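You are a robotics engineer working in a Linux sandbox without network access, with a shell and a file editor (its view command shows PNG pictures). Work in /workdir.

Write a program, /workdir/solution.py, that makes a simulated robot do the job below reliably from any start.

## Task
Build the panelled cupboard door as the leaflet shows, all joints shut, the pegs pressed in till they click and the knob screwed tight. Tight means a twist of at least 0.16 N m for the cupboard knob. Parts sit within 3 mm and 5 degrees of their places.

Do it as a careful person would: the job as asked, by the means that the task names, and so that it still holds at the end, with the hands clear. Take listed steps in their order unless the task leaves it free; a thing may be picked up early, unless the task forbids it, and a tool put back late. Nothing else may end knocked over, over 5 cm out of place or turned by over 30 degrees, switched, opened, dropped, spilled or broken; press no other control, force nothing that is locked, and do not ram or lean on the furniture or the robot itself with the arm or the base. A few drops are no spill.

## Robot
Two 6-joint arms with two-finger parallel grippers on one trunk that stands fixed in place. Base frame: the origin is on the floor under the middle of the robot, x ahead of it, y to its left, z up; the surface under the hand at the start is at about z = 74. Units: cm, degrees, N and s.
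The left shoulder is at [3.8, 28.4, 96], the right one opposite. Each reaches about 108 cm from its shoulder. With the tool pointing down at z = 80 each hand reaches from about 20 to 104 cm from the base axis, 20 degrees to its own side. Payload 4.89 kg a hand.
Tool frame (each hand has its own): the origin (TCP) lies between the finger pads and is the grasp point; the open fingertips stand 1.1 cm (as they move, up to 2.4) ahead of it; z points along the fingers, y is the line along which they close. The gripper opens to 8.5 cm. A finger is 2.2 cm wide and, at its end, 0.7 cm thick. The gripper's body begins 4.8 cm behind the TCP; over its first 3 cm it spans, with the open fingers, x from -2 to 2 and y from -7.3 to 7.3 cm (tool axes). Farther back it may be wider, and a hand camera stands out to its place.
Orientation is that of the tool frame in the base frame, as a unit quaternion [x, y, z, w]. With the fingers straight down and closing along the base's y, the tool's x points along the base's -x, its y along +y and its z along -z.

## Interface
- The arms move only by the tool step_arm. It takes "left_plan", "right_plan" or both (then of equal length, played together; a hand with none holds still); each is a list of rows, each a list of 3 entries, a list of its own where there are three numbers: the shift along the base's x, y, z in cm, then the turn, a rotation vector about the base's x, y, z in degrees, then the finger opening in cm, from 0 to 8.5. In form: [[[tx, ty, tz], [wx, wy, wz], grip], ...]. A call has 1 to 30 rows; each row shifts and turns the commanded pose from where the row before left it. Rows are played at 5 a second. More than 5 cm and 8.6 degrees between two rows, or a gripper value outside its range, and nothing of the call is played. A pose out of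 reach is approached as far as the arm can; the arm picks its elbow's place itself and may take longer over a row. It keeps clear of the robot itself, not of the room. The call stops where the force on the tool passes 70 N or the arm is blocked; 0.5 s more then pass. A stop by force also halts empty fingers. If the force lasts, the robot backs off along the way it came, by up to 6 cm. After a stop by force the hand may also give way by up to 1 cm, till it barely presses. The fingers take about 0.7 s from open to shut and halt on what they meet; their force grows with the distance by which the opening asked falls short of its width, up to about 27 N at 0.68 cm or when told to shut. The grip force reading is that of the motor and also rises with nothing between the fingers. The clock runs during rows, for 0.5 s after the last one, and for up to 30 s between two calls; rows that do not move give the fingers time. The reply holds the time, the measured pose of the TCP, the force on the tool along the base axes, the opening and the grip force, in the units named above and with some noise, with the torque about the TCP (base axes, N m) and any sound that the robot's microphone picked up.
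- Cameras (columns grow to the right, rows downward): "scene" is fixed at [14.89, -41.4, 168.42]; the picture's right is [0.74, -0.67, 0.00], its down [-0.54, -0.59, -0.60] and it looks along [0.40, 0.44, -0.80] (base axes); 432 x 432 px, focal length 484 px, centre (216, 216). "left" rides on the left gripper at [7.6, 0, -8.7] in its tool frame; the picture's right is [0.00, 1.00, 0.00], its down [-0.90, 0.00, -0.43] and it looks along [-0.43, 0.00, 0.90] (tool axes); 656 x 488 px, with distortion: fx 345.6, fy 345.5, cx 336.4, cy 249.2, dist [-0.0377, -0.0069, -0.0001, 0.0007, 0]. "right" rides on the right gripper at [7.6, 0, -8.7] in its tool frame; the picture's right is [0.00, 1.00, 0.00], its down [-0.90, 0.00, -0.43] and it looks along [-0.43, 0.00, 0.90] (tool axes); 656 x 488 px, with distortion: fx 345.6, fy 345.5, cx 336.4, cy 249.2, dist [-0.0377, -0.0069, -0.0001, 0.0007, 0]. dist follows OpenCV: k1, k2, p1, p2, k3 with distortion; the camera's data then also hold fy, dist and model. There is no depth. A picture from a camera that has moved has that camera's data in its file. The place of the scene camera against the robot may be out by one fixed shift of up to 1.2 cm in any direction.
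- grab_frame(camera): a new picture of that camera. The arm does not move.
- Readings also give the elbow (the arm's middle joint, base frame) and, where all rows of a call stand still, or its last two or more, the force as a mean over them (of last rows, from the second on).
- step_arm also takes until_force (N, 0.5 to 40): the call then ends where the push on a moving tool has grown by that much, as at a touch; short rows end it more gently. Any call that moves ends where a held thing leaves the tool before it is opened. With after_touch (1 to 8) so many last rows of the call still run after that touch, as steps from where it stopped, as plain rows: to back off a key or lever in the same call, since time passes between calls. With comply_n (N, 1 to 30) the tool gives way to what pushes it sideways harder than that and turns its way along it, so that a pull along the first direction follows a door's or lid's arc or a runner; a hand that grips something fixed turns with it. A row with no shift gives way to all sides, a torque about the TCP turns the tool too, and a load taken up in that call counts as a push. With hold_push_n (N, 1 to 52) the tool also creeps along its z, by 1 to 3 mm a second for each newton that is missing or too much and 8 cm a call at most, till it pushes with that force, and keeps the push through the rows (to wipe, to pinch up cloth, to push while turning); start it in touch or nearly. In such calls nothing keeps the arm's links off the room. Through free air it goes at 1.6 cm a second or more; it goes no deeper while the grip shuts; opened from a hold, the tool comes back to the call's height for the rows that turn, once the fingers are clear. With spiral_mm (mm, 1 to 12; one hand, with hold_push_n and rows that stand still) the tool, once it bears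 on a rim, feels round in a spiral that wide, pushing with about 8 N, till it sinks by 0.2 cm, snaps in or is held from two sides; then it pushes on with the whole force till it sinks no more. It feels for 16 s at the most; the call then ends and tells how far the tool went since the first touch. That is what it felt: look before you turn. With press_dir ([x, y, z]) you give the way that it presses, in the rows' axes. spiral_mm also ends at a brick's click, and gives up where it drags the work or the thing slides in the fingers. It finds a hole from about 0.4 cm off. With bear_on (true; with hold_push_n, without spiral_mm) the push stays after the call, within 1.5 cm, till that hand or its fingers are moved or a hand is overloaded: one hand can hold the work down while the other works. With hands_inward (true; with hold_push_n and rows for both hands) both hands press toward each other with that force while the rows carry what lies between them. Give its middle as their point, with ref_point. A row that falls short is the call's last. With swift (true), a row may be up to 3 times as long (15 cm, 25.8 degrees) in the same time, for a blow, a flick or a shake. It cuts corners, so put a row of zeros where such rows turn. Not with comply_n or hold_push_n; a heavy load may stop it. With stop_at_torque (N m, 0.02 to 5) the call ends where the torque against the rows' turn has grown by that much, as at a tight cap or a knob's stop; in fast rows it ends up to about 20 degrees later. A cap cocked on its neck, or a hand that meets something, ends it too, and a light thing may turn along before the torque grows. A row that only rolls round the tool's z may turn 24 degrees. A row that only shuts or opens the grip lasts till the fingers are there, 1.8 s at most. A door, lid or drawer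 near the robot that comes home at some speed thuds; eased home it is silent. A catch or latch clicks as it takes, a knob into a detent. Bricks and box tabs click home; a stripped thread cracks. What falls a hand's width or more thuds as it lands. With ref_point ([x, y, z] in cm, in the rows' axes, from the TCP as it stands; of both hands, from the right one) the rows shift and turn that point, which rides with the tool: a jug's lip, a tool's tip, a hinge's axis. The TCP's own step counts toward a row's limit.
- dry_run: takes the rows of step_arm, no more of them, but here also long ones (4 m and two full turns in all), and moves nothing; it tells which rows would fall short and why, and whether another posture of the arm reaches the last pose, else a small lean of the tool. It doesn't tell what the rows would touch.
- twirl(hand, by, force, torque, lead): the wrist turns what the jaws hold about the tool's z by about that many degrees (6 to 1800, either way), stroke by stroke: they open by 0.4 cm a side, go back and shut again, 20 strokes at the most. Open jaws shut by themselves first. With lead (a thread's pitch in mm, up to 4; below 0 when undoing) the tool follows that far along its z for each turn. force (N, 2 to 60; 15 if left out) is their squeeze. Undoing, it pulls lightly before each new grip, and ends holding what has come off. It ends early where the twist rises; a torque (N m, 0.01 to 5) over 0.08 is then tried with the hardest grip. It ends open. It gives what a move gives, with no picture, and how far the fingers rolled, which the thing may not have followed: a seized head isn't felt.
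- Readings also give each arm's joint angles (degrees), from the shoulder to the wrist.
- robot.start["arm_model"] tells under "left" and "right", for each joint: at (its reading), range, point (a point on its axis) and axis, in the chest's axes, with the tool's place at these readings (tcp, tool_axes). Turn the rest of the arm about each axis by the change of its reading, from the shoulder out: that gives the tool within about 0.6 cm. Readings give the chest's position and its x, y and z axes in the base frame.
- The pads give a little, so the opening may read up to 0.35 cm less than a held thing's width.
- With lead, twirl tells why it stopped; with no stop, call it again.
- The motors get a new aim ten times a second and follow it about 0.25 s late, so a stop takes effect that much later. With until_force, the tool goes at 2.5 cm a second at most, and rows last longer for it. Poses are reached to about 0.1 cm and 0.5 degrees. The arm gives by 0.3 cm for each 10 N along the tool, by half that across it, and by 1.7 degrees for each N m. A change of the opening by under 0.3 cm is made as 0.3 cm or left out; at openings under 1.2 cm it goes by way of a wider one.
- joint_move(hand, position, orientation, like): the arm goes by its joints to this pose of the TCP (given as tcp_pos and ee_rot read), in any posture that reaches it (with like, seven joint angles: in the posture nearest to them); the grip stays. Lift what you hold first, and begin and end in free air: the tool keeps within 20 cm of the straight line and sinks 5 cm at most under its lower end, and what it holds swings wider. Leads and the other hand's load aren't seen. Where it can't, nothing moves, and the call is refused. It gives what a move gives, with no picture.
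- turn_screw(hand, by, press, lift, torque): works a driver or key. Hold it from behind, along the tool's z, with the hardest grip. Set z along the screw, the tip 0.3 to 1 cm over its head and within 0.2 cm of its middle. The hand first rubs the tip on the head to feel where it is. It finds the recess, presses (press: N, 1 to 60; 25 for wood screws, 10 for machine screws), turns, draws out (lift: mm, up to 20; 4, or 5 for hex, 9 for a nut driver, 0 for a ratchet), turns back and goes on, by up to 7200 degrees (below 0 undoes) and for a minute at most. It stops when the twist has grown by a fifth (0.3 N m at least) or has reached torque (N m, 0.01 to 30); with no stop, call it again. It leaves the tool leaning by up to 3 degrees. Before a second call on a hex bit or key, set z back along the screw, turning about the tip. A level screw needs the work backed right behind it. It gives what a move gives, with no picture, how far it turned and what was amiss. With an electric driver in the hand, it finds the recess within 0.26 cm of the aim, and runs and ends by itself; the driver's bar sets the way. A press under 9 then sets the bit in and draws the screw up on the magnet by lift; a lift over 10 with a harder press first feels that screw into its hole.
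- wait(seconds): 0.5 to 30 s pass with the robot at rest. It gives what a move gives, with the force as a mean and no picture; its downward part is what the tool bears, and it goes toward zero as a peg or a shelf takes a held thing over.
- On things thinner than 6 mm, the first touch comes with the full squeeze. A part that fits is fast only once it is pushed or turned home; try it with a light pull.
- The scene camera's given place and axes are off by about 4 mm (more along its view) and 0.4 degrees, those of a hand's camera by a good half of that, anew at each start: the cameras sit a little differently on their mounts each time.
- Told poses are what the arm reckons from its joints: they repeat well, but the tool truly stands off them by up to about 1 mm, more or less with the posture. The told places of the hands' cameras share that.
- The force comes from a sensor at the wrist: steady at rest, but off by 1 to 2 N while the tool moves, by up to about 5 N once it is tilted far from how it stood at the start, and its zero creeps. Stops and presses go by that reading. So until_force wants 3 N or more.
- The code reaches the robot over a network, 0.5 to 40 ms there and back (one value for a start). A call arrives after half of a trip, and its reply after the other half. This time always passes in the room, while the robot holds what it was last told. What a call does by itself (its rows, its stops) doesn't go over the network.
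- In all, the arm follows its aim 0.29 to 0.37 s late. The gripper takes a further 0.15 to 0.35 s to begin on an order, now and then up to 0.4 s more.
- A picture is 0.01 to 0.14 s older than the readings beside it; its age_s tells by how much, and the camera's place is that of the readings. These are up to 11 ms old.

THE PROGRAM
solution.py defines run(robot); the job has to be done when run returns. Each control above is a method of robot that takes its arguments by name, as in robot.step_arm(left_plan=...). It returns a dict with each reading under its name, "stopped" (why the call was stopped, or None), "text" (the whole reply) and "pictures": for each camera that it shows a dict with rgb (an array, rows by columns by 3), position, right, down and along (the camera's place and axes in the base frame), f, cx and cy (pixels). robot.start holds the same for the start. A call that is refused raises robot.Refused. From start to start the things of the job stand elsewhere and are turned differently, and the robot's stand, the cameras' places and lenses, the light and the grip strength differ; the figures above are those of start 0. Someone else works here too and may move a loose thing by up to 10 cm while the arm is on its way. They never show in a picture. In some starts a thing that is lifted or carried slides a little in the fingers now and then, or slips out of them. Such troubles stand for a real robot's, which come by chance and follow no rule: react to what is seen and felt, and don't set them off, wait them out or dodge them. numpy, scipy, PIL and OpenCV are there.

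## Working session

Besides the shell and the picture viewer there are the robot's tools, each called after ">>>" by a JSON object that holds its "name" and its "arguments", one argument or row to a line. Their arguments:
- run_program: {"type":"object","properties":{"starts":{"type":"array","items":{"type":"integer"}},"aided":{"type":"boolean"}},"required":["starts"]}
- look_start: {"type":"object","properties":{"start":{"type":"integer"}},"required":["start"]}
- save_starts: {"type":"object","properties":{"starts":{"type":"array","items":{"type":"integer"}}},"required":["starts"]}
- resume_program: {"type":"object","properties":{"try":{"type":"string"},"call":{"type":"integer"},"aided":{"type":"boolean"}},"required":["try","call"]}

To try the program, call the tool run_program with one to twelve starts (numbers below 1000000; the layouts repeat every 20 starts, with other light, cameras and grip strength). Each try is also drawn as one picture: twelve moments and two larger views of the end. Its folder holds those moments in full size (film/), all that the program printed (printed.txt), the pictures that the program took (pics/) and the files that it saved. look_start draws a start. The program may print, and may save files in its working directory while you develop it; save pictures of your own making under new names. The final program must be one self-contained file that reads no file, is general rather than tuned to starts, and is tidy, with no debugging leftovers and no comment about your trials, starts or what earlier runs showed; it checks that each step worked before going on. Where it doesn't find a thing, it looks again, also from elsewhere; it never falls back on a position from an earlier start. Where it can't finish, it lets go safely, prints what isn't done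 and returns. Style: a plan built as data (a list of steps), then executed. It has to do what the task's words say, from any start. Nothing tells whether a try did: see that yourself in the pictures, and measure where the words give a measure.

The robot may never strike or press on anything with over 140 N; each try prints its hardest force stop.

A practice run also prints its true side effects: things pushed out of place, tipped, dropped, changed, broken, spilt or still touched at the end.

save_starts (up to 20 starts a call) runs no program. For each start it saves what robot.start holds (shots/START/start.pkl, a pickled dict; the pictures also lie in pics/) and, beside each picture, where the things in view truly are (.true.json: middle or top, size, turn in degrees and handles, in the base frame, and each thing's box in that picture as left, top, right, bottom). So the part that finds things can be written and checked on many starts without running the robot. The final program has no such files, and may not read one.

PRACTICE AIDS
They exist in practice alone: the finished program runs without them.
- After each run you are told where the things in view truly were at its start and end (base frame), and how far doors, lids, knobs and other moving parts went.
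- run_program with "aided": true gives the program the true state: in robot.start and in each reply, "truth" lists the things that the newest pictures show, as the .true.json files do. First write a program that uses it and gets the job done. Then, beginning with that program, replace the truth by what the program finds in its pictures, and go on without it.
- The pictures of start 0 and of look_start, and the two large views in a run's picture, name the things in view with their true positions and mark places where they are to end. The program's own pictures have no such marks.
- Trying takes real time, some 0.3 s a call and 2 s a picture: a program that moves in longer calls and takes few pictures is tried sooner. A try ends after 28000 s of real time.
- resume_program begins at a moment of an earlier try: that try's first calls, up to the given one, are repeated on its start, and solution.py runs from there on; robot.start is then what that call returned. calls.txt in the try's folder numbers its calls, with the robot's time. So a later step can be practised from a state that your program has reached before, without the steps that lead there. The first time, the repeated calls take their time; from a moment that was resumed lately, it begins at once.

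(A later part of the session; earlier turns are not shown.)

```bash
cd /workdir && sed -n 1320,1762p solution.py
```

```text
            if (tool := self.vantage(arm, side[:3] - (0, 0, 90), (-6, 0, 11))) is not None:
                self.travel(arm, tool, 8.5)
                return side if hole_shows(self.view(arm), side) else compose(side, (0, 0, 180))
        raise Trouble('the part on its edge cannot be looked at from the side')

    def topple(self, thing, spots):
        """Leans a part that stands on its edge so far over one of the spots that it comes down on it, top up."""
        offset = (0, thing.kind.middle[2] - TABLE + .9, 0)
        goals = [(cost, np.array([*compose(spot, offset), 1.05, *(50 * turn(spot[2])[:2, 0])])) for cost, spot in spots]
        choice = self.choose_grip(thing, thing.pose, goals)
        if choice is None:
            raise Trouble(f'there is no way to lay the {thing.name} flat')
        grip, start, goal = choice
        self.lift(thing, grip, start)
        self.lower(grip, goal)
        grip.arm.jaws(thing.kind.width + RELEASE)
        grip.arm.move(grip.tool(goal, 3))
        self.let_go()

    def look_down(self, thing):
        """A picture from straight above a thing."""
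        for height, yaw, arm in itertools.product((8, 14), (0, 45, -45, 90, -90, 135, -135), self.arms_near(thing)):
            tool = self.vantage(arm, np.append(thing.pose[:2], yaw), (7, 0, height))
            if tool is not None:
                self.travel(arm, tool, 8.5)
                return self.view(arm)
        raise Trouble(f'the {thing.name} cannot be looked at from above')

    def right_knob(self):
        """Looks how the knob rests, and turns it over till it stands on its foot."""
        knob = self.knob
        for _ in range(6):
            kind, score, pose = knob_attitude(self.look_down(knob), knob.pose)
            if score < .3:
                raise Trouble('the knob is not seen where it lay')
            knob.kind, knob.place = kind, pose
            if kind is KNOB:
                return
            if not self.tip(knob, KNOB if kind is LYING_KNOB else replace(LYING_KNOB, symmetry=ROUND), kind):
                break
        raise Trouble('the knob does not stand up')

    def examine(self, peg, reach):
        """Looks from three sides whether a peg is within reach of its place, and notes where and how it rests."""
        near, views = peg.pose[:2], []
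        for yaw in (-80, 0, 80):
            for arm in self.arms_near(peg):
                if (tool := self.vantage(arm, np.append(near, yaw), (0, 0, 9))) is not None:
                    self.travel(arm, tool, 8.5)
                    views.append(self.view(arm))
                    break
        if len(views) > 1:
            belief, tilt, level, pose = fit_peg(views, near[:, None] + (-reach, reach), self.solids(*self.pegs))
            others = [other.pose for other in self.pegs if other is not peg and other.place is not None]
            if belief > .66 and all(np.linalg.norm((pose - other)[:2]) > .8 for other in others):
                if tilt or peg.base is None or np.linalg.norm(pose[:2] - near) > .4:
                    peg.kind, peg.base, peg.place = peg_kind(tilt, level), None, pose
                return True
        peg.base = peg.place = None
        return False

    def find_pegs(self, views):
        """Looks whether the loose pegs are where they were, and searches the likeliest places for the others."""
        for peg in self.pegs:
            if peg.place is not None and peg.kind is not PRESSED_PEG:
                self.examine(peg, .4 if peg.base else 1.5)
        known = [peg.pose for peg in self.pegs if peg.place is not None]
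        places = itertools.islice(likely_pegs(views, self.table, self.solids(*self.pegs), known), 30)
        for peg in self.pegs:
            while peg.place is None and (place := next(places, None)) is not None:
                peg.place = place
                self.examine(peg, 1.5)

    def right_peg(self, peg):
        """Stands a fallen peg on its tip, if a hand can get at it."""
        for _ in range(4):
            fallen = peg.place is not None and peg.kind.tilt
            if not (fallen and (self.tip(peg, STANDING_PEG, LYING_PEG) or self.take_endwise(peg))):
                return
            if not self.examine(peg, 2.5):
                raise Trouble('the peg is not seen where it was set down')

    def take_endwise(self, peg):
        """Moves a peg that lies on the table close along a side, holding it by its ends. Tells whether it can."""
        kind, place = peg.kind, peg.place
        for angle, endwise in ENDWISE_PEGS.items():
            peg.kind, peg.place = endwise, place + (0, 0, angle)
            if kind.boxes == LYING_PEG.boxes and self.tip(peg, endwise):
                return True
        peg.kind, peg.place = kind, place
        return False

    def secure(self):
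        """Puts back what is still held, or else sets it down on the spot; then lets go and lifts the hand."""
        arm = self.active
        if self.held:
            thing, grip, pose = self.held
            if pose is not None and arm.holds(thing.kind.width):
                try:
                    arm.rise()
                    self.lower(grip, pose)
                except Trouble:
                    arm.touch(raised(arm.tool, TABLE - arm.tool[2]), 5)
            self.let_go()
        arm.rise()

    def take_stock(self):
        """After a trouble, frees the hand and looks where everything now is."""
        self.secure()
        views = self.overlook()
        if self.underway and self.retrieve(views):
            views = self.overlook()
        places = [thing.place for thing in self.things]
        try:
            self.survey(views)
        except Trouble:
            for thing, place in zip(self.things, places):
                thing.place = place
            raise
        if self.hinge.slot:
            self.inspect(self.active)
        if self.knob_stile.slot:
            self.find_pegs(views)


# ---------------------------------------------------------------- the steps

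def look_around(shop):
    for arm in shop.arms:
        shop.travel(arm, arm.rest)
    shop.survey(shop.overlook())


def true_camera(shop, index):
    """Measures how a hand's camera sits, by looking at resting parts with the wrist turned all round."""
    arm = shop.arms[index]
    parts = [thing for thing in shop.loose() if thing is not shop.knob]
    for part in sorted(parts, key=lambda part: np.linalg.norm(part.pose[:2] - (60, 30 * arm.side))):
        x, y, _ = part.pose
        heading = -Posture(arm.side, np.array([x, y, 90, 0, 0, 0])).roll
        tools = [np.array([x, y + aside, TABLE + height, heading + roll, 0, 0]) for height, aside, rolls in
                 ((18, 3, (45, 135)), (9.5, 0, (135, 45, -45, -135)), (18, -3, (-135, -45))) for roll in rolls]
        if all(shop.room(arm, tool, 8.5, shop.solids()) > 2 for tool in tools):
            break
    else:
        raise Trouble(f'the {arm.name} hand has no room to turn above any part')
    views = []
    for tool in tools:
        shop.travel(arm, tool, 8.5)
        views.append(shop.view(arm))
    near = [(thing.kind, thing.pose) for thing in parts if np.linalg.norm(thing.pose[:2] - (x, y)) < 22]
    mount = calibrate(views, near)
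    if mount is None:
        raise Trouble(f'the views of the {arm.name} camera do not agree')
    arm.mount = mount


def lay_out(shop):
    shop.survey(shop.overlook())
    shop.choose_site()


def in_lane(shop, part, slot):
    behind, aside, yaw = shop.lag(part, slot)
    return -slot.lane - 3 < behind < .5 and abs(aside) < (5 if part is shop.hinge else 1) and abs(yaw) < 10


def join(shop, slot):
    """Brings a part to the start of its lane, slides it home and looks whether it sits."""
    start = compose(shop.door, np.add(slot.place, (-slot.lane, 0, 0)))
    part = min((thing for thing in shop.loose() if thing.name == slot.part),
               key=lambda thing: (not in_lane(shop, thing, slot), np.linalg.norm((thing.pose - start)[:2])))
    for thing in shop.in_the_way(slot, part):
        shop.park(thing)
    for _ in range(3):
        if part.kind is RAIL and not part.groove_seen:
            shop.find_groove(part)
        if in_lane(shop, part, slot):
            break
        shop.carry(part, *shop.way_to(part, start))
    else:
        raise Trouble(f'the {part.name} does not lie in its lane')
    if part.kind in (PANEL, STILE):
        straighten_rails(shop)
    slide(shop, part, slot)
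    if part is shop.knob_stile:
        for inner in shop.built():
            if inner.kind is not STILE:
                inner.base, inner.place = shop.hinge, relative(SLOTS[0].place, np.array(inner.slot.place))
    shop.inspect(shop.active)
    if part.slot is None:
        raise Trouble(f'the {part.name} is not seen sitting in its place')


def straighten_rails(shop):
    """Slides those rails home again whose free ends have swung aside, into the way of a panel or the knob stile."""
    for rail in shop.built():
        _, aside, yaw = shop.lag(rail, rail.slot)
        if rail.kind.boxes == RAIL.boxes and abs(aside - RAIL.half[0] * np.radians(yaw)) > .24:
            slide(shop, rail, rail.slot)


def slide(shop, part, slot):
    """Holds a part on the table and pushes it along its lane till it stops; feels sideways if it stops short."""
    part.place = part.pose - (0, 0, wrap(part.pose[2] - shop.door[2] - slot.place[2]) - shop.lag(part, slot)[2])
    choice = shop.choose_grip(part, part.pose, [(0, compose(shop.door, slot.place))], symmetry=360)
    if choice is None:
        raise Trouble(f'no grip slides the {part.name} home')
    grip, arm = choice[0], choice[0].arm
    if shop.hinge.slot and arm is not shop.inspector:
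        shop.inspect(arm)
    shop.grasp(part, grip, shop.approach(part, grip, part.pose))
    start, shop.underway = shop.lag(part, slot)[0], None

    def tool(behind, aside=0):
        return grip.tool(compose(shop.door, np.add(slot.place, (behind, aside, 0))))

    arm.touch(tool(start), 12, .3)
    short = -start
    for aside in (0, .15, -.15, .3, -.3):
        arm.touch(tool(max(start, -short - 1.2), aside), 12, .4)
        if not arm.touch(tool(max(start, -1), aside), 15, .4):
            arm.touch(tool(2, aside), 20 if part is shop.knob_stile else 12, .15)
        short = (tool(0) - arm.tool)[:3] @ turn(shop.door[2])[:, 0]
        if short < .3:
            part.place, part.slot = compose(shop.door, slot.place), slot
            shop.let_go()
            return
    arm.touch(tool(-slot.lane), 20, .4)
    part.place = compose(shop.door, np.add(slot.place, (-slot.lane, 0, 0)))
    raise Trouble(f'the {part.name} stops {short:.1f} cm short of its place')


def square_door(shop):
    """Presses the knob stile toward the batten and shifts it sideways till the joints are shut and square."""
    stile, ahead, left = shop.knob_stile, *turn(shop.site[2]).T[:2]
    for tolerance in (1, 1, 1.3, 1.6, None):
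        shop.inspect(shop.active)
        if stile.slot is None:
            raise Trouble('the knob stile is not seen sitting in its place')
        off = shop.lag(stile, stile.slot)
        if (abs(off) < np.multiply((.1, .1, .3), tolerance or 2)).all():
            return
        choice = tolerance and shop.choose_grip(stile, stile.pose, [(0, stile.pose)])
        if not choice:
            raise Trouble(f'the knob stile stays {np.hypot(*off[:2]):.1f} cm and {abs(off[2]):.1f} degrees off')
        grip, arm = choice[0], choice[0].arm
        shop.travel(arm, grip.tool(stile.pose, HOVER), grip.opening)
        shop.grasp(stile, grip, stile.pose)
        flush = grip.tool((*stile.pose[:2], shop.site[2] - 90))
        arm.touch(flush, 12, .2)
        arm.touch(flush + (*(2 * ahead), 0, 0, 0), 15, .15)
        sideways = [(-off[1] / 5 * left, (0, 0, 0))] * 5
        arm.play([STILL] * 5 + sideways + [STILL] * 3, hold_push_n=15, press_dir=list(ahead))
        shop.let_go()


def search_pattern(step, along, across):
    """Points of a honeycomb within an ellipse, from the middle outward."""
    points = [((i + j % 2 / 2) * step, j * step * .87) for i in range(-9, 10) for j in range(-9, 10)]
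    reach = {(x, y): np.hypot(x / along, y / across) for x, y in points}
    return [point for point in sorted(points, key=reach.get) if reach[point] <= 1]


def peg_joint(shop, stile_name, along):
    """Sets a peg into a hole of a stile, unless a dropped one has fallen into it, and presses it in."""
    stile = next(thing for thing in shop.built() if thing.name == stile_name)
    spot = np.array([along, .7, 0])
    hole = compose(stile.pose, spot)
    for peg in shop.pegs:
        if peg.place is not None and not peg.kind.tilt and np.linalg.norm((peg.pose - hole)[:2]) < .5:
            peg.base = peg.place = None
    if not (any(peg.place is None for peg in shop.pegs) and press_peg(shop, stile, spot)):
        set_peg(shop, stile, spot)
        if not press_peg(shop, stile, spot):
            raise Trouble('no peg is felt standing in the hole')
    peg = next(peg for peg in shop.pegs if peg.place is None)
    peg.kind, peg.base, peg.place = PRESSED_PEG, stile, spot


def set_peg(shop, stile, spot):
    """Takes a peg, a dropped one first, and feels it into a hole. Its place counts as unknown till it is pressed."""
    for peg in shop.pegs:
        shop.right_peg(peg)
    hole = compose(stile.pose, spot)
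    spare = [peg for peg in shop.pegs if peg.place is not None and peg.base not in shop.built() and not peg.kind.tilt]
    for peg in sorted(spare, key=lambda peg: (peg.base is shop.block, np.linalg.norm((peg.pose - hole)[:2]))):
        if choice := shop.choose_grip(peg, peg.pose, [(0, hole)], PEG):
            break
    else:
        raise Trouble('no peg can be brought to the hole')
    grip, start, goal = choice
    arm, put, turned = grip.arm, grip.leaving(PEG), spot + relative(hole, goal)
    shop.lift(peg, grip, start)
    shop.travel(arm, put.tool(goal, HOVER))
    if (seen := shop.measure(stile, [shop.view(arm)])) is not None:
        stile.place = seen
    for offset in search_pattern(.3, .95, .55):
        tool = put.tool(compose(compose(stile.pose, turned), (*offset, 0)))
        arm.move(raised(tool, 3), .08)
        arm.touch(raised(tool, -.7), 6, .3)
        if arm.tool[2] - tool[2] < .6:
            break
        arm.move(raised(arm.tool, tool[2] + 3 - arm.tool[2]))
    else:
        raise Trouble('the peg does not go into the hole')
    peg.base = peg.place = None
    shop.let_go()


def press_peg(shop, stile, spot):
    """Feels with the shut fingers whether a peg stands in a hole, and if so presses it till it clicks."""
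    hole = compose(stile.pose, spot)
    choice = shop.choose_grip(Thing('peg head', PEG_HEAD), hole, [(0, hole)])
    if choice is None:
        raise Trouble('no hand can press the peg')
    grip, pose, _ = choice
    arm, tool = grip.arm, grip.tool(pose)

    def clicked():
        return sum(arm.clicks for arm in shop.arms) > sum(peg.kind is PRESSED_PEG for peg in shop.pegs)

    shop.travel(arm, raised(tool, 3), 0)
    arm.move(raised(tool, 2), .1)
    if felt := arm.touch(raised(tool, -.8), 5, .3):
        arm.touch(raised(tool, -3.5), 25, .2)
        if not clicked():
            arm.play([STILL] * 25, hold_push_n=52, press_dir=[0, 0, -1])
        if not clicked():
            raise Trouble('the peg does not click')
    arm.move(raised(tool, 3))
    return felt


def seat_knob(shop):
    """Feels the knob onto the stud and gives it its first half turn."""
    knob, stile = shop.knob, shop.knob_stile
    shop.right_knob()
    grip, start, goal = shop.way_to(knob, compose(stile.pose, (*STUD[:2], 0)), after=SEATED_KNOB, lean=0)
    arm = grip.arm
    shop.lift(knob, grip, start)
    yaw = goal[2] - Posture(arm.side, grip.tool(goal)).roll

    def tool(spot, offset, height):
        return grip.tool(compose((*compose(stile.pose, (*spot, 0))[:2], yaw), (*offset, 0)), height)

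    def feel(spot, offset, level):
        """The height at which the knob's foot comes to rest, by the tool."""
        arm.move(tool(spot, offset, level + .7), .04)
        arm.touch(tool(spot, offset, level - 1.2), 4, .1)
        height = arm.tool[2] - tool(spot, offset, 0)[2]
        arm.move(raised(arm.tool, level + .7 - height))
        return height

    shop.travel(arm, tool(STUD[:2], (0, 0), HOVER + 1))
    shop.locate(arm, stile)
    top = feel(STUD[:2] + (-2.2, 0), (0, 0), THICK + .3) + STUD[2] - THICK
    arm.move(raised(arm.tool, 1.5))
    for offset in search_pattern(.11, .75, .4):
        arm.move(tool(STUD[:2], offset, top + .4), .04)
        arm.touch(tool(STUD[:2], offset, top - 1.5), 4, .1)
        sunk = tool(STUD[:2], offset, top)[2] - arm.tool[2]
        if .25 < sunk < .8:
            break
        arm.move(raised(arm.tool, sunk + .4))
    else:
        raise Trouble('the knob does not go onto the stud')
    arm.play([((0, 0, 0), (0, 0, -8))] * 18, hold_push_n=5)
    knob.kind, knob.base, knob.place = SEATED_KNOB, stile, np.array([*STUD[:2], 0])
    shop.held = knob, grip, None


def screw_knob(shop):
    """Turns the knob till the twist rises."""
    if not shop.held:
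        choice = shop.choose_grip(shop.knob, shop.knob.pose, [(0, shop.knob.pose)])
        if choice is None:
            raise Trouble('no hand can take the knob on its stud')
        grip, pose, _ = choice
        shop.travel(grip.arm, grip.tool(pose, HOVER), grip.opening)
        shop.grasp(shop.knob, grip, pose)
    arm = shop.active
    centre = arm.tool[:2]
    for _ in range(12):
        stopped = arm.call('twirl', hand=arm.name, by=360, force=20, torque=.25, lead=1)
        if stopped and 'torque asked' in stopped:
            shop.let_go()
            return
        if stopped:
            raise Trouble(stopped)
        arm.move(np.array([*centre, *arm.tool[2:4], 0, 0]), .1)
    raise Trouble('the knob does not come tight')


# ---------------------------------------------------------------- the plan

@dataclass(frozen=True)
class Step:
    name: str
    action: callable
    arguments: tuple = ()


PEG_HOLES = [(stile, where, along * way) for stile, way in (('hinge stile', 1), ('knob stile', -1))
             for where, along in (('left', 12.5), ('middle', 0), ('right', -12.5))]

PLAN = [Step('first look', look_around),
        *(Step(f'{name} camera', true_camera, (index,)) for index, name in enumerate(SIDE)),
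        Step('site of the door', lay_out),
        *(Step(slot.name, join, (slot,)) for slot in SLOTS),
        Step('joints shut', square_door),
        *(Step(f'{where} peg of the {stile}', peg_joint, (stile, along)) for stile, where, along in PEG_HOLES),
        Step('knob set', seat_knob),
        Step('knob tight', screw_knob),
        Step('door square', square_door)]

ATTEMPTS = 6


def run(robot):
    shop = Workshop(robot)
    attempts = {step.name: 0 for step in PLAN}
    troubled = False
    while (left := [step for step in PLAN if step.name not in shop.done]) and attempts[left[0].name] < ATTEMPTS:
        step = left[0]
        try:
            if troubled:
                shop.take_stock()
                troubled = False
            else:
                step.action(shop, *step.arguments)
                shop.done.add(step.name)
                attempts[step.name] += 1
        except Exception as trouble:
            print(f'{step.name}: {trouble}')
            attempts[step.name] += 1
            troubled = True
    try:
        shop.secure()
        shop.travel(shop.active, shop.active.rest)
    except Trouble as trouble:
        print(f'standing clear: {trouble}')
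    print('Not done: ' + ', '.join(step.name for step in left) if left else 'The door is built.')
```

```bash
cd /workdir/dev && cat t_112.py && cat ../build.sh && cat ed.py && ls ../runs | tail -5 && ls ../runs/053* | head -30
```

```text
from replay import *
d='/workdir/runs/053_start112'
fs=sorted((f for f in glob.glob(d+'/pics/*.png') if '/000_' not in f),key=lambda f:int(os.path.basename(f).split('_')[0]))
N=lambda f:int(os.path.basename(f).split('_')[0])
shop=Workshop(FR); M={'left.png':np.zeros(6),'right.png':np.zeros(6)}
def V(f):
    class A: view=staticmethod(lambda:View(load(f[:-4]),8.5,M[f.split('_')[-1]]))
    return shop.view(A)
shop.survey([V(f) for f in fs[:8]])
for hand in M:
    cal=[V(f) for f in fs[8:24] if f.endswith(hand)]; c=np.mean([v.position for v in cal],0)[:2]
    M[hand]=calibrate(cal,[(t.kind,t.pose) for t in shop.loose() if t is not shop.knob and np.linalg.norm(t.pose[:2]-c)<22])
shop.survey([V(f) for f in fs if 164<=N(f)<=180])
part=max((t for t in shop.things if t.name=='end rail'),key=lambda t:t.pose[1]); print(part.pose)
for lo,hi in ((210,226),(237,253)):
    views=[V(f).without(shop.leaflet.points) for f in fs if lo<=N(f)<=hi]
    _fit=sol.fit
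    def spy(k,p,v,o,span):
        r=_fit(k,p,v,o,span)
        if span==.2: print('  ',k.width,round(r[1],2),r[0],[len(e.local) for e in edges_in(v,k,r[0],o,0)])
        return r
    sol.fit=spy; r=sol.find_fallen(views,part.kind,shop.table+((-2,-1),(-2,2)),shop.solids(part)); sol.fit=_fit
    print(lo,r[0],r[1].width,r[2])
#!/bin/bash
cd /workdir; cat src/[0-9]*.py > ${1:-dev/sol.py}
def sub(p, *pairs):
    p='/workdir/src/'+p; s=open(p).read()
    for a,b in pairs:
        assert s.count(a)==1,(p,a,s.count(a))
        s=s.replace(a,b)
    open(p,'w').write(s)
def span(p,a,b,new):
    p='/workdir/src/'+p; s=open(p).read(); i=s.index(a); j=s.index(b,i) if b else len(s)
    open(p,'w').write(s[:i]+new+s[j:])
054_start128
054_start129
054_start130
054_start131
055_start112
../runs/053_start112:
calls.txt
film
film.png
pics
printed.txt
solution.py

../runs/053_start113:
calls.txt
film
film.png
pics
printed.txt
solution.py

../runs/053_start114:
calls.txt
film
film.png
pics
printed.txt
solution.py

../runs/053_start115:
calls.txt
film
film.png
pics
printed.txt
```

```bash
cd /workdir/dev && cat t_flat.py; cat flat.txt | head -60
```

```text
from falls2 import *
from multiprocessing import Pool
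def one(run):
    out=[]
    for run,n,shop,part,views,truth,got in cases([run]):
        share=float(got.split()[0]); pose=np.array(json.loads(re.search(r'\[.*?\]',got)[0])); edge='EDGE' in got
        if share<.45: continue
        V=[v.without(shop.leaflet.points) for v in views()]
        p,s=fit(part.kind,pose[:3],V,shop.solids(part))
        top=to_world(pose,rim(part.kind))[:,2].max()-TABLE
        out.append(f"{share-s:5.2f} six {share:.2f} flat {s:.2f} top {top:.1f} {'EDGE' if edge else '    '} {run} {part.name:12s}| {truth}")
    return out
if __name__=='__main__':
    runs=[os.path.basename(d) for d in sorted(glob.glob('/workdir/runs/04[134]_start*'))]
    with Pool(2) as p: L=sum(p.map(one,runs,1),[])
    for l in sorted(L,key=lambda l:float(l.split()[0])): print(l)
-0.01 six 0.79 flat 0.80 top 0.1      041_start61 panel       | 
-0.01 six 0.75 flat 0.76 top 0.3      041_start61 panel       | 
-0.01 six 0.70 flat 0.71 top 0.1      041_start61 panel       | 
-0.01 six 0.89 flat 0.90 top 0.1      041_start64 panel       | 
-0.01 six 0.77 flat 0.78 top 0.3      041_start65 end rail    | 
-0.01 six 0.90 flat 0.91 top 0.1      041_start68 end rail    | 
-0.01 six 0.82 flat 0.83 top -0.0      041_start68 dark rail   | 
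-0.01 six 0.79 flat 0.80 top -0.0      041_start68 dark rail   | 
-0.01 six 0.88 flat 0.89 top 0.2      044_start63 panel       | 
 0.00 six 0.79 flat 0.79 top 0.2      041_start60 dark rail   | 
 0.00 six 0.93 flat 0.93 top 0.1      041_start62 end rail    | 
 0.00 six 0.94 flat 0.94 top 0.1      041_start66 panel       | 
-0.00 six 0.79 flat 0.79 top 0.1      041_start66 dark rail   | 
 0.00 six 0.93 flat 0.93 top 0.0      041_start66 panel       | 
-0.00 six 0.93 flat 0.93 top 0.0      041_start67 end rail    | 
-0.00 six 0.92 flat 0.92 top 0.1      041_start68 hinge stile | 
-0.00 six 0.85 flat 0.85 top 0.0      041_start68 hinge stile | 
 0.00 six 0.95 flat 0.95 top 0.1      041_start68 knob stile  | 
 0.00 six 0.96 flat 0.96 top 0.0      041_start69 panel       | 
-0.00 six 0.94 flat 0.94 top 0.1      041_start69 panel       | 
 0.00 six 0.79 flat 0.79 top 0.0      041_start69 dark rail   | 
-0.00 six 0.89 flat 0.89 top 0.0      041_start69 panel       | 
 0.00 six 0.94 flat 0.94 top 0.0      041_start69 panel       | 
 0.00 six 0.88 flat 0.88 top 0.1      041_start70 panel       | 
-0.00 six 0.86 flat 0.86 top 0.0      041_start71 panel       | 
 0.00 six 0.85 flat 0.85 top 0.1      044_start60 dark rail   | 
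-0.00 six 0.88 flat 0.88 top 0.0      044_start61 dark rail   | 
 0.00 six 0.89 flat 0.89 top 0.2      044_start63 panel       | 
-0.00 six 0.90 flat 0.90 top 0.0      044_start70 panel       | 
 0.00 six 0.92 flat 0.92 top 0.2      044_start72 panel       | 
 0.00 six 0.95 flat 0.95 top 0.1      044_start73 panel       | 
-0.00 six 0.96 flat 0.96 top 0.1      044_start74 panel       | 
-0.00 six 0.95 flat 0.95 top 0.1      044_start74 panel       | 
 0.00 six 0.93 flat 0.93 top 0.0      044_start75 end rail    | 
 0.00 six 0.86 flat 0.86 top -0.1      044_start77 panel       | 
 0.00 six 0.87 flat 0.87 top 0.2      044_start79 panel       | 
 0.01 six 0.93 flat 0.92 top 0.2      041_start60 hinge stile | 
 0.01 six 0.80 flat 0.79 top 0.2      041_start62 dark rail   | 
 0.01 six 0.75 flat 0.74 top 0.0      041_start67 dark rail   | 
 0.01 six 0.89 flat 0.88 top 0.0      041_start69 end rail    | 
 0.01 six 0.94 flat 0.93 top 0.0      041_start69 panel       | 
 0.01 six 0.81 flat 0.80 top 0.1      041_start70 end rail    | 
 0.01 six 0.79 flat 0.78 top 0.0      041_start71 dark rail   | 
 0.01 six 0.78 flat 0.77 top 0.5      044_start60 end rail    | 
 0.01 six 0.95 flat 0.94 top 0.2      044_start61 panel       | 
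 0.01 six 0.89 flat 0.88 top 0.0      044_start70 end rail    | 
 0.01 six 0.80 flat 0.79 top 0.3      044_start70 knob stile  | 
 0.01 six 0.93 flat 0.92 top 0.1      044_start75 panel       | 
 0.01 six 0.89 flat 0.88 top -0.1      044_start77 end rail    | 
 0.01 six 0.86 flat 0.85 top -0.1      044_start77 panel       | 
 0.02 six 0.90 flat 0.88 top 0.1      041_start62 end rail    | 
 0.02 six 0.95 flat 0.93 top 0.3      041_start62 panel       | 
 0.02 six 0.92 flat 0.90 top 0.4      041_start65 knob stile  | 
 0.02 six 0.97 flat 0.95 top 0.2      044_start72 panel       | 
 0.02 six 0.84 flat 0.82 top 0.2      044_start79 panel       | 
 0.03 six 0.87 flat 0.84 top 0.1      041_start60 end rail    | 
 0.03 six 0.93 flat 0.90 top 0.3      041_start63 panel       | 
 0.03 six 0.69 flat 0.66 top 0.2      041_start70 dark rail   | dark middle rail [61.6, 5.2, 75.3] -96.0 180
 0.03 six 0.84 flat 0.81 top 0.1      041_start71 end rail    | 
 0.03 six 0.96 flat 0.93 top 0.2      044_start61 end rail    | 
```

```bash
cd /workdir && ./build.sh && cd dev && sed -e 's/^    print(lo,r\[0\].*/&; print("   flat share", fit(part.kind,r[2][:3],views,shop.solids(part)), "top", to_world(r[2],rim(r[1]))[:,2].max()-TABLE)/' -e 's/if span==.2: print/if False: print/' t_112.py > t_112b.py && timeout 550 python3 t_112b.py; tail -32 flat.txt
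```

```text
[ 92.04  38.99 154.71]
210 0.8355555555555556 4 [ 92.14  38.92 154.68   0.42   2.59  -3.34]
   flat share (array([ 92.13,  38.86, 154.68]), np.float64(0.6972010178117048)) top 0.7670988775529537
237 0.8152492668621701 4 [ 92.72  40.27 154.02   0.34   4.76  -1.37]
   flat share (array([ 92.83,  40.11, 154.01]), np.float64(0.6764705882352942)) top 0.5873905523124137
 0.50 six 0.84 flat 0.34 top 2.9      041_start70 panel       | raised panel [62.3, 9.6, 78.0] 81.0 0
 0.51 six 0.83 flat 0.32 top 3.0      044_start72 end rail    | end rail [83.6, 11.2, 78.0] -102.0 0
 0.51 six 0.86 flat 0.35 top 5.0      044_start73 end rail    | end rail [67.5, 12.7, 77.4] 47.0 24
 0.53 six 0.82 flat 0.29 top 0.2 EDGE 041_start70 end rail    | end rail [64.3, 21.4, 76.0] -2.0 90
 0.53 six 0.71 flat 0.18 top 6.4      044_start60 knob stile  | knob stile [64.8, -14.1, 79.0] 133.0 39
 0.53 six 0.98 flat 0.45 top 1.2      044_start72 knob stile  | knob stile [72.3, -30.6, 76.3] 151.0 13
 0.53 six 0.89 flat 0.36 top 2.8      044_start74 end rail    | end rail [63.6, 22.4, 78.0] 88.0 0
 0.54 six 0.68 flat 0.14 top 5.7      044_start60 knob stile  | knob stile [64.5, -14.4, 78.8] 134.0 43
 0.55 six 0.91 flat 0.36 top 2.8      041_start67 end rail    | end rail [73.1, 16.9, 78.0] -87.0 0
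 0.55 six 0.80 flat 0.25 top 2.6      044_start77 panel       | raised panel [66.8, 9.2, 78.0] 63.0 0
 0.56 six 0.91 flat 0.35 top 2.3      044_start74 panel       | raised panel [68.4, 16.5, 76.1] 85.0 17
 0.56 six 0.86 flat 0.30 top 6.7      044_start79 knob stile  | knob stile [74.3, -27.3, 79.0] 135.0 12
 0.57 six 0.93 flat 0.36 top 5.6      041_start60 knob stile  | knob stile [62.9, -7.8, 78.6] 119.0 10
 0.57 six 0.93 flat 0.36 top 2.0      041_start62 panel       | raised panel [63.6, 18.6, 76.1] -83.0 17
 0.57 six 0.95 flat 0.38 top 1.9      041_start66 knob stile  | knob stile [59.3, 0.5, 76.6] 97.0 24
 0.58 six 0.93 flat 0.35 top 1.9      041_start68 panel       | raised panel [65.9, 21.7, 76.0] -94.0 15
 0.58 six 0.92 flat 0.34 top 3.1      044_start77 knob stile  | knob stile [61.3, -12.5, 77.6] 66.0 8
 0.59 six 0.87 flat 0.28 top 2.8      041_start66 panel       | raised panel [67.7, 21.5, 78.0] 72.0 0
 0.60 six 0.89 flat 0.29 top 2.7      041_start68 panel       | raised panel [65.3, 14.9, 78.0] -70.0 0
 0.60 six 0.83 flat 0.23 top 3.0      041_start70 panel       | raised panel [62.9, 11.7, 78.0] 76.0 0
 0.60 six 0.94 flat 0.34 top 0.2 EDGE 044_start73 knob stile  | knob stile [79.0, -40.3, 76.2] 170.0 90
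 0.61 six 0.94 flat 0.33 top 7.8      041_start69 knob stile  | knob stile [72.0, -15.8, 79.7] 155.0 14
 0.61 six 0.87 flat 0.26 top 2.8      044_start74 knob stile  | 
 0.63 six 0.81 flat 0.18 top 5.7      044_start61 panel       | raised panel [66.6, -6.3, 80.2] 100.0 9
 0.63 six 0.95 flat 0.32 top 3.8      044_start75 knob stile  | knob stile [66.7, -7.6, 77.8] 68.0 14
 0.67 six 0.80 flat 0.13 top 5.4      044_start61 knob stile  | knob stile [68.2, 3.5, 80.0] 58.0 5
 0.67 six 0.92 flat 0.25 top 6.6      044_start72 knob stile  | knob stile [73.7, -17.6, 79.1] 149.0 16
 0.68 six 0.88 flat 0.20 top 4.1      041_start68 panel       | raised panel [53.6, -10.5, 78.0] 94.0 12
 0.69 six 0.89 flat 0.20 top 3.1      044_start73 panel       | raised panel [67.4, 7.1, 78.0] 106.0 0
 0.70 six 0.97 flat 0.27 top 2.0      044_start63 knob stile  | knob stile [59.6, -11.2, 76.6] 110.0 25
 0.71 six 0.88 flat 0.17 top 3.0      041_start60 panel       | raised panel [67.7, 20.5, 78.0] 133.0 0
 0.72 six 0.84 flat 0.12 top 3.0      044_start70 hinge stile | hinge stile [66.9, 5.5, 77.7] -127.0 2
```

```bash
cd /workdir && cat runs/053_start112/printed.txt; echo ----; cat runs/055_start112/printed.txt | cut -c1-220 | tail -60
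```

```text
right rail: the fingers shut to 0.0 cm, which is not the knob
right rail: something lies where the end rail was to be set down
right rail: the fingers shut to 0.0 cm, which is not the end rail
The door is built.
----
[77.26, -9.42, 77.76] [-0.003, 1.0, 0.0, 0.002] [-0.2, 0.1, 1.3] [-0.03, -0.11, 0.02] 4.0
[('hinge stile', [89.5, 3.2, 75.3], -90.0, 0), ('end rail', [81.3, 15.7, 75.3], 90.0, 0), ('dark middle rail', [66.8, 29.5, 75.3], -69.0, 0), ('end rail', [77.4, -9.4, 75.4], -90.0, 1)]
```

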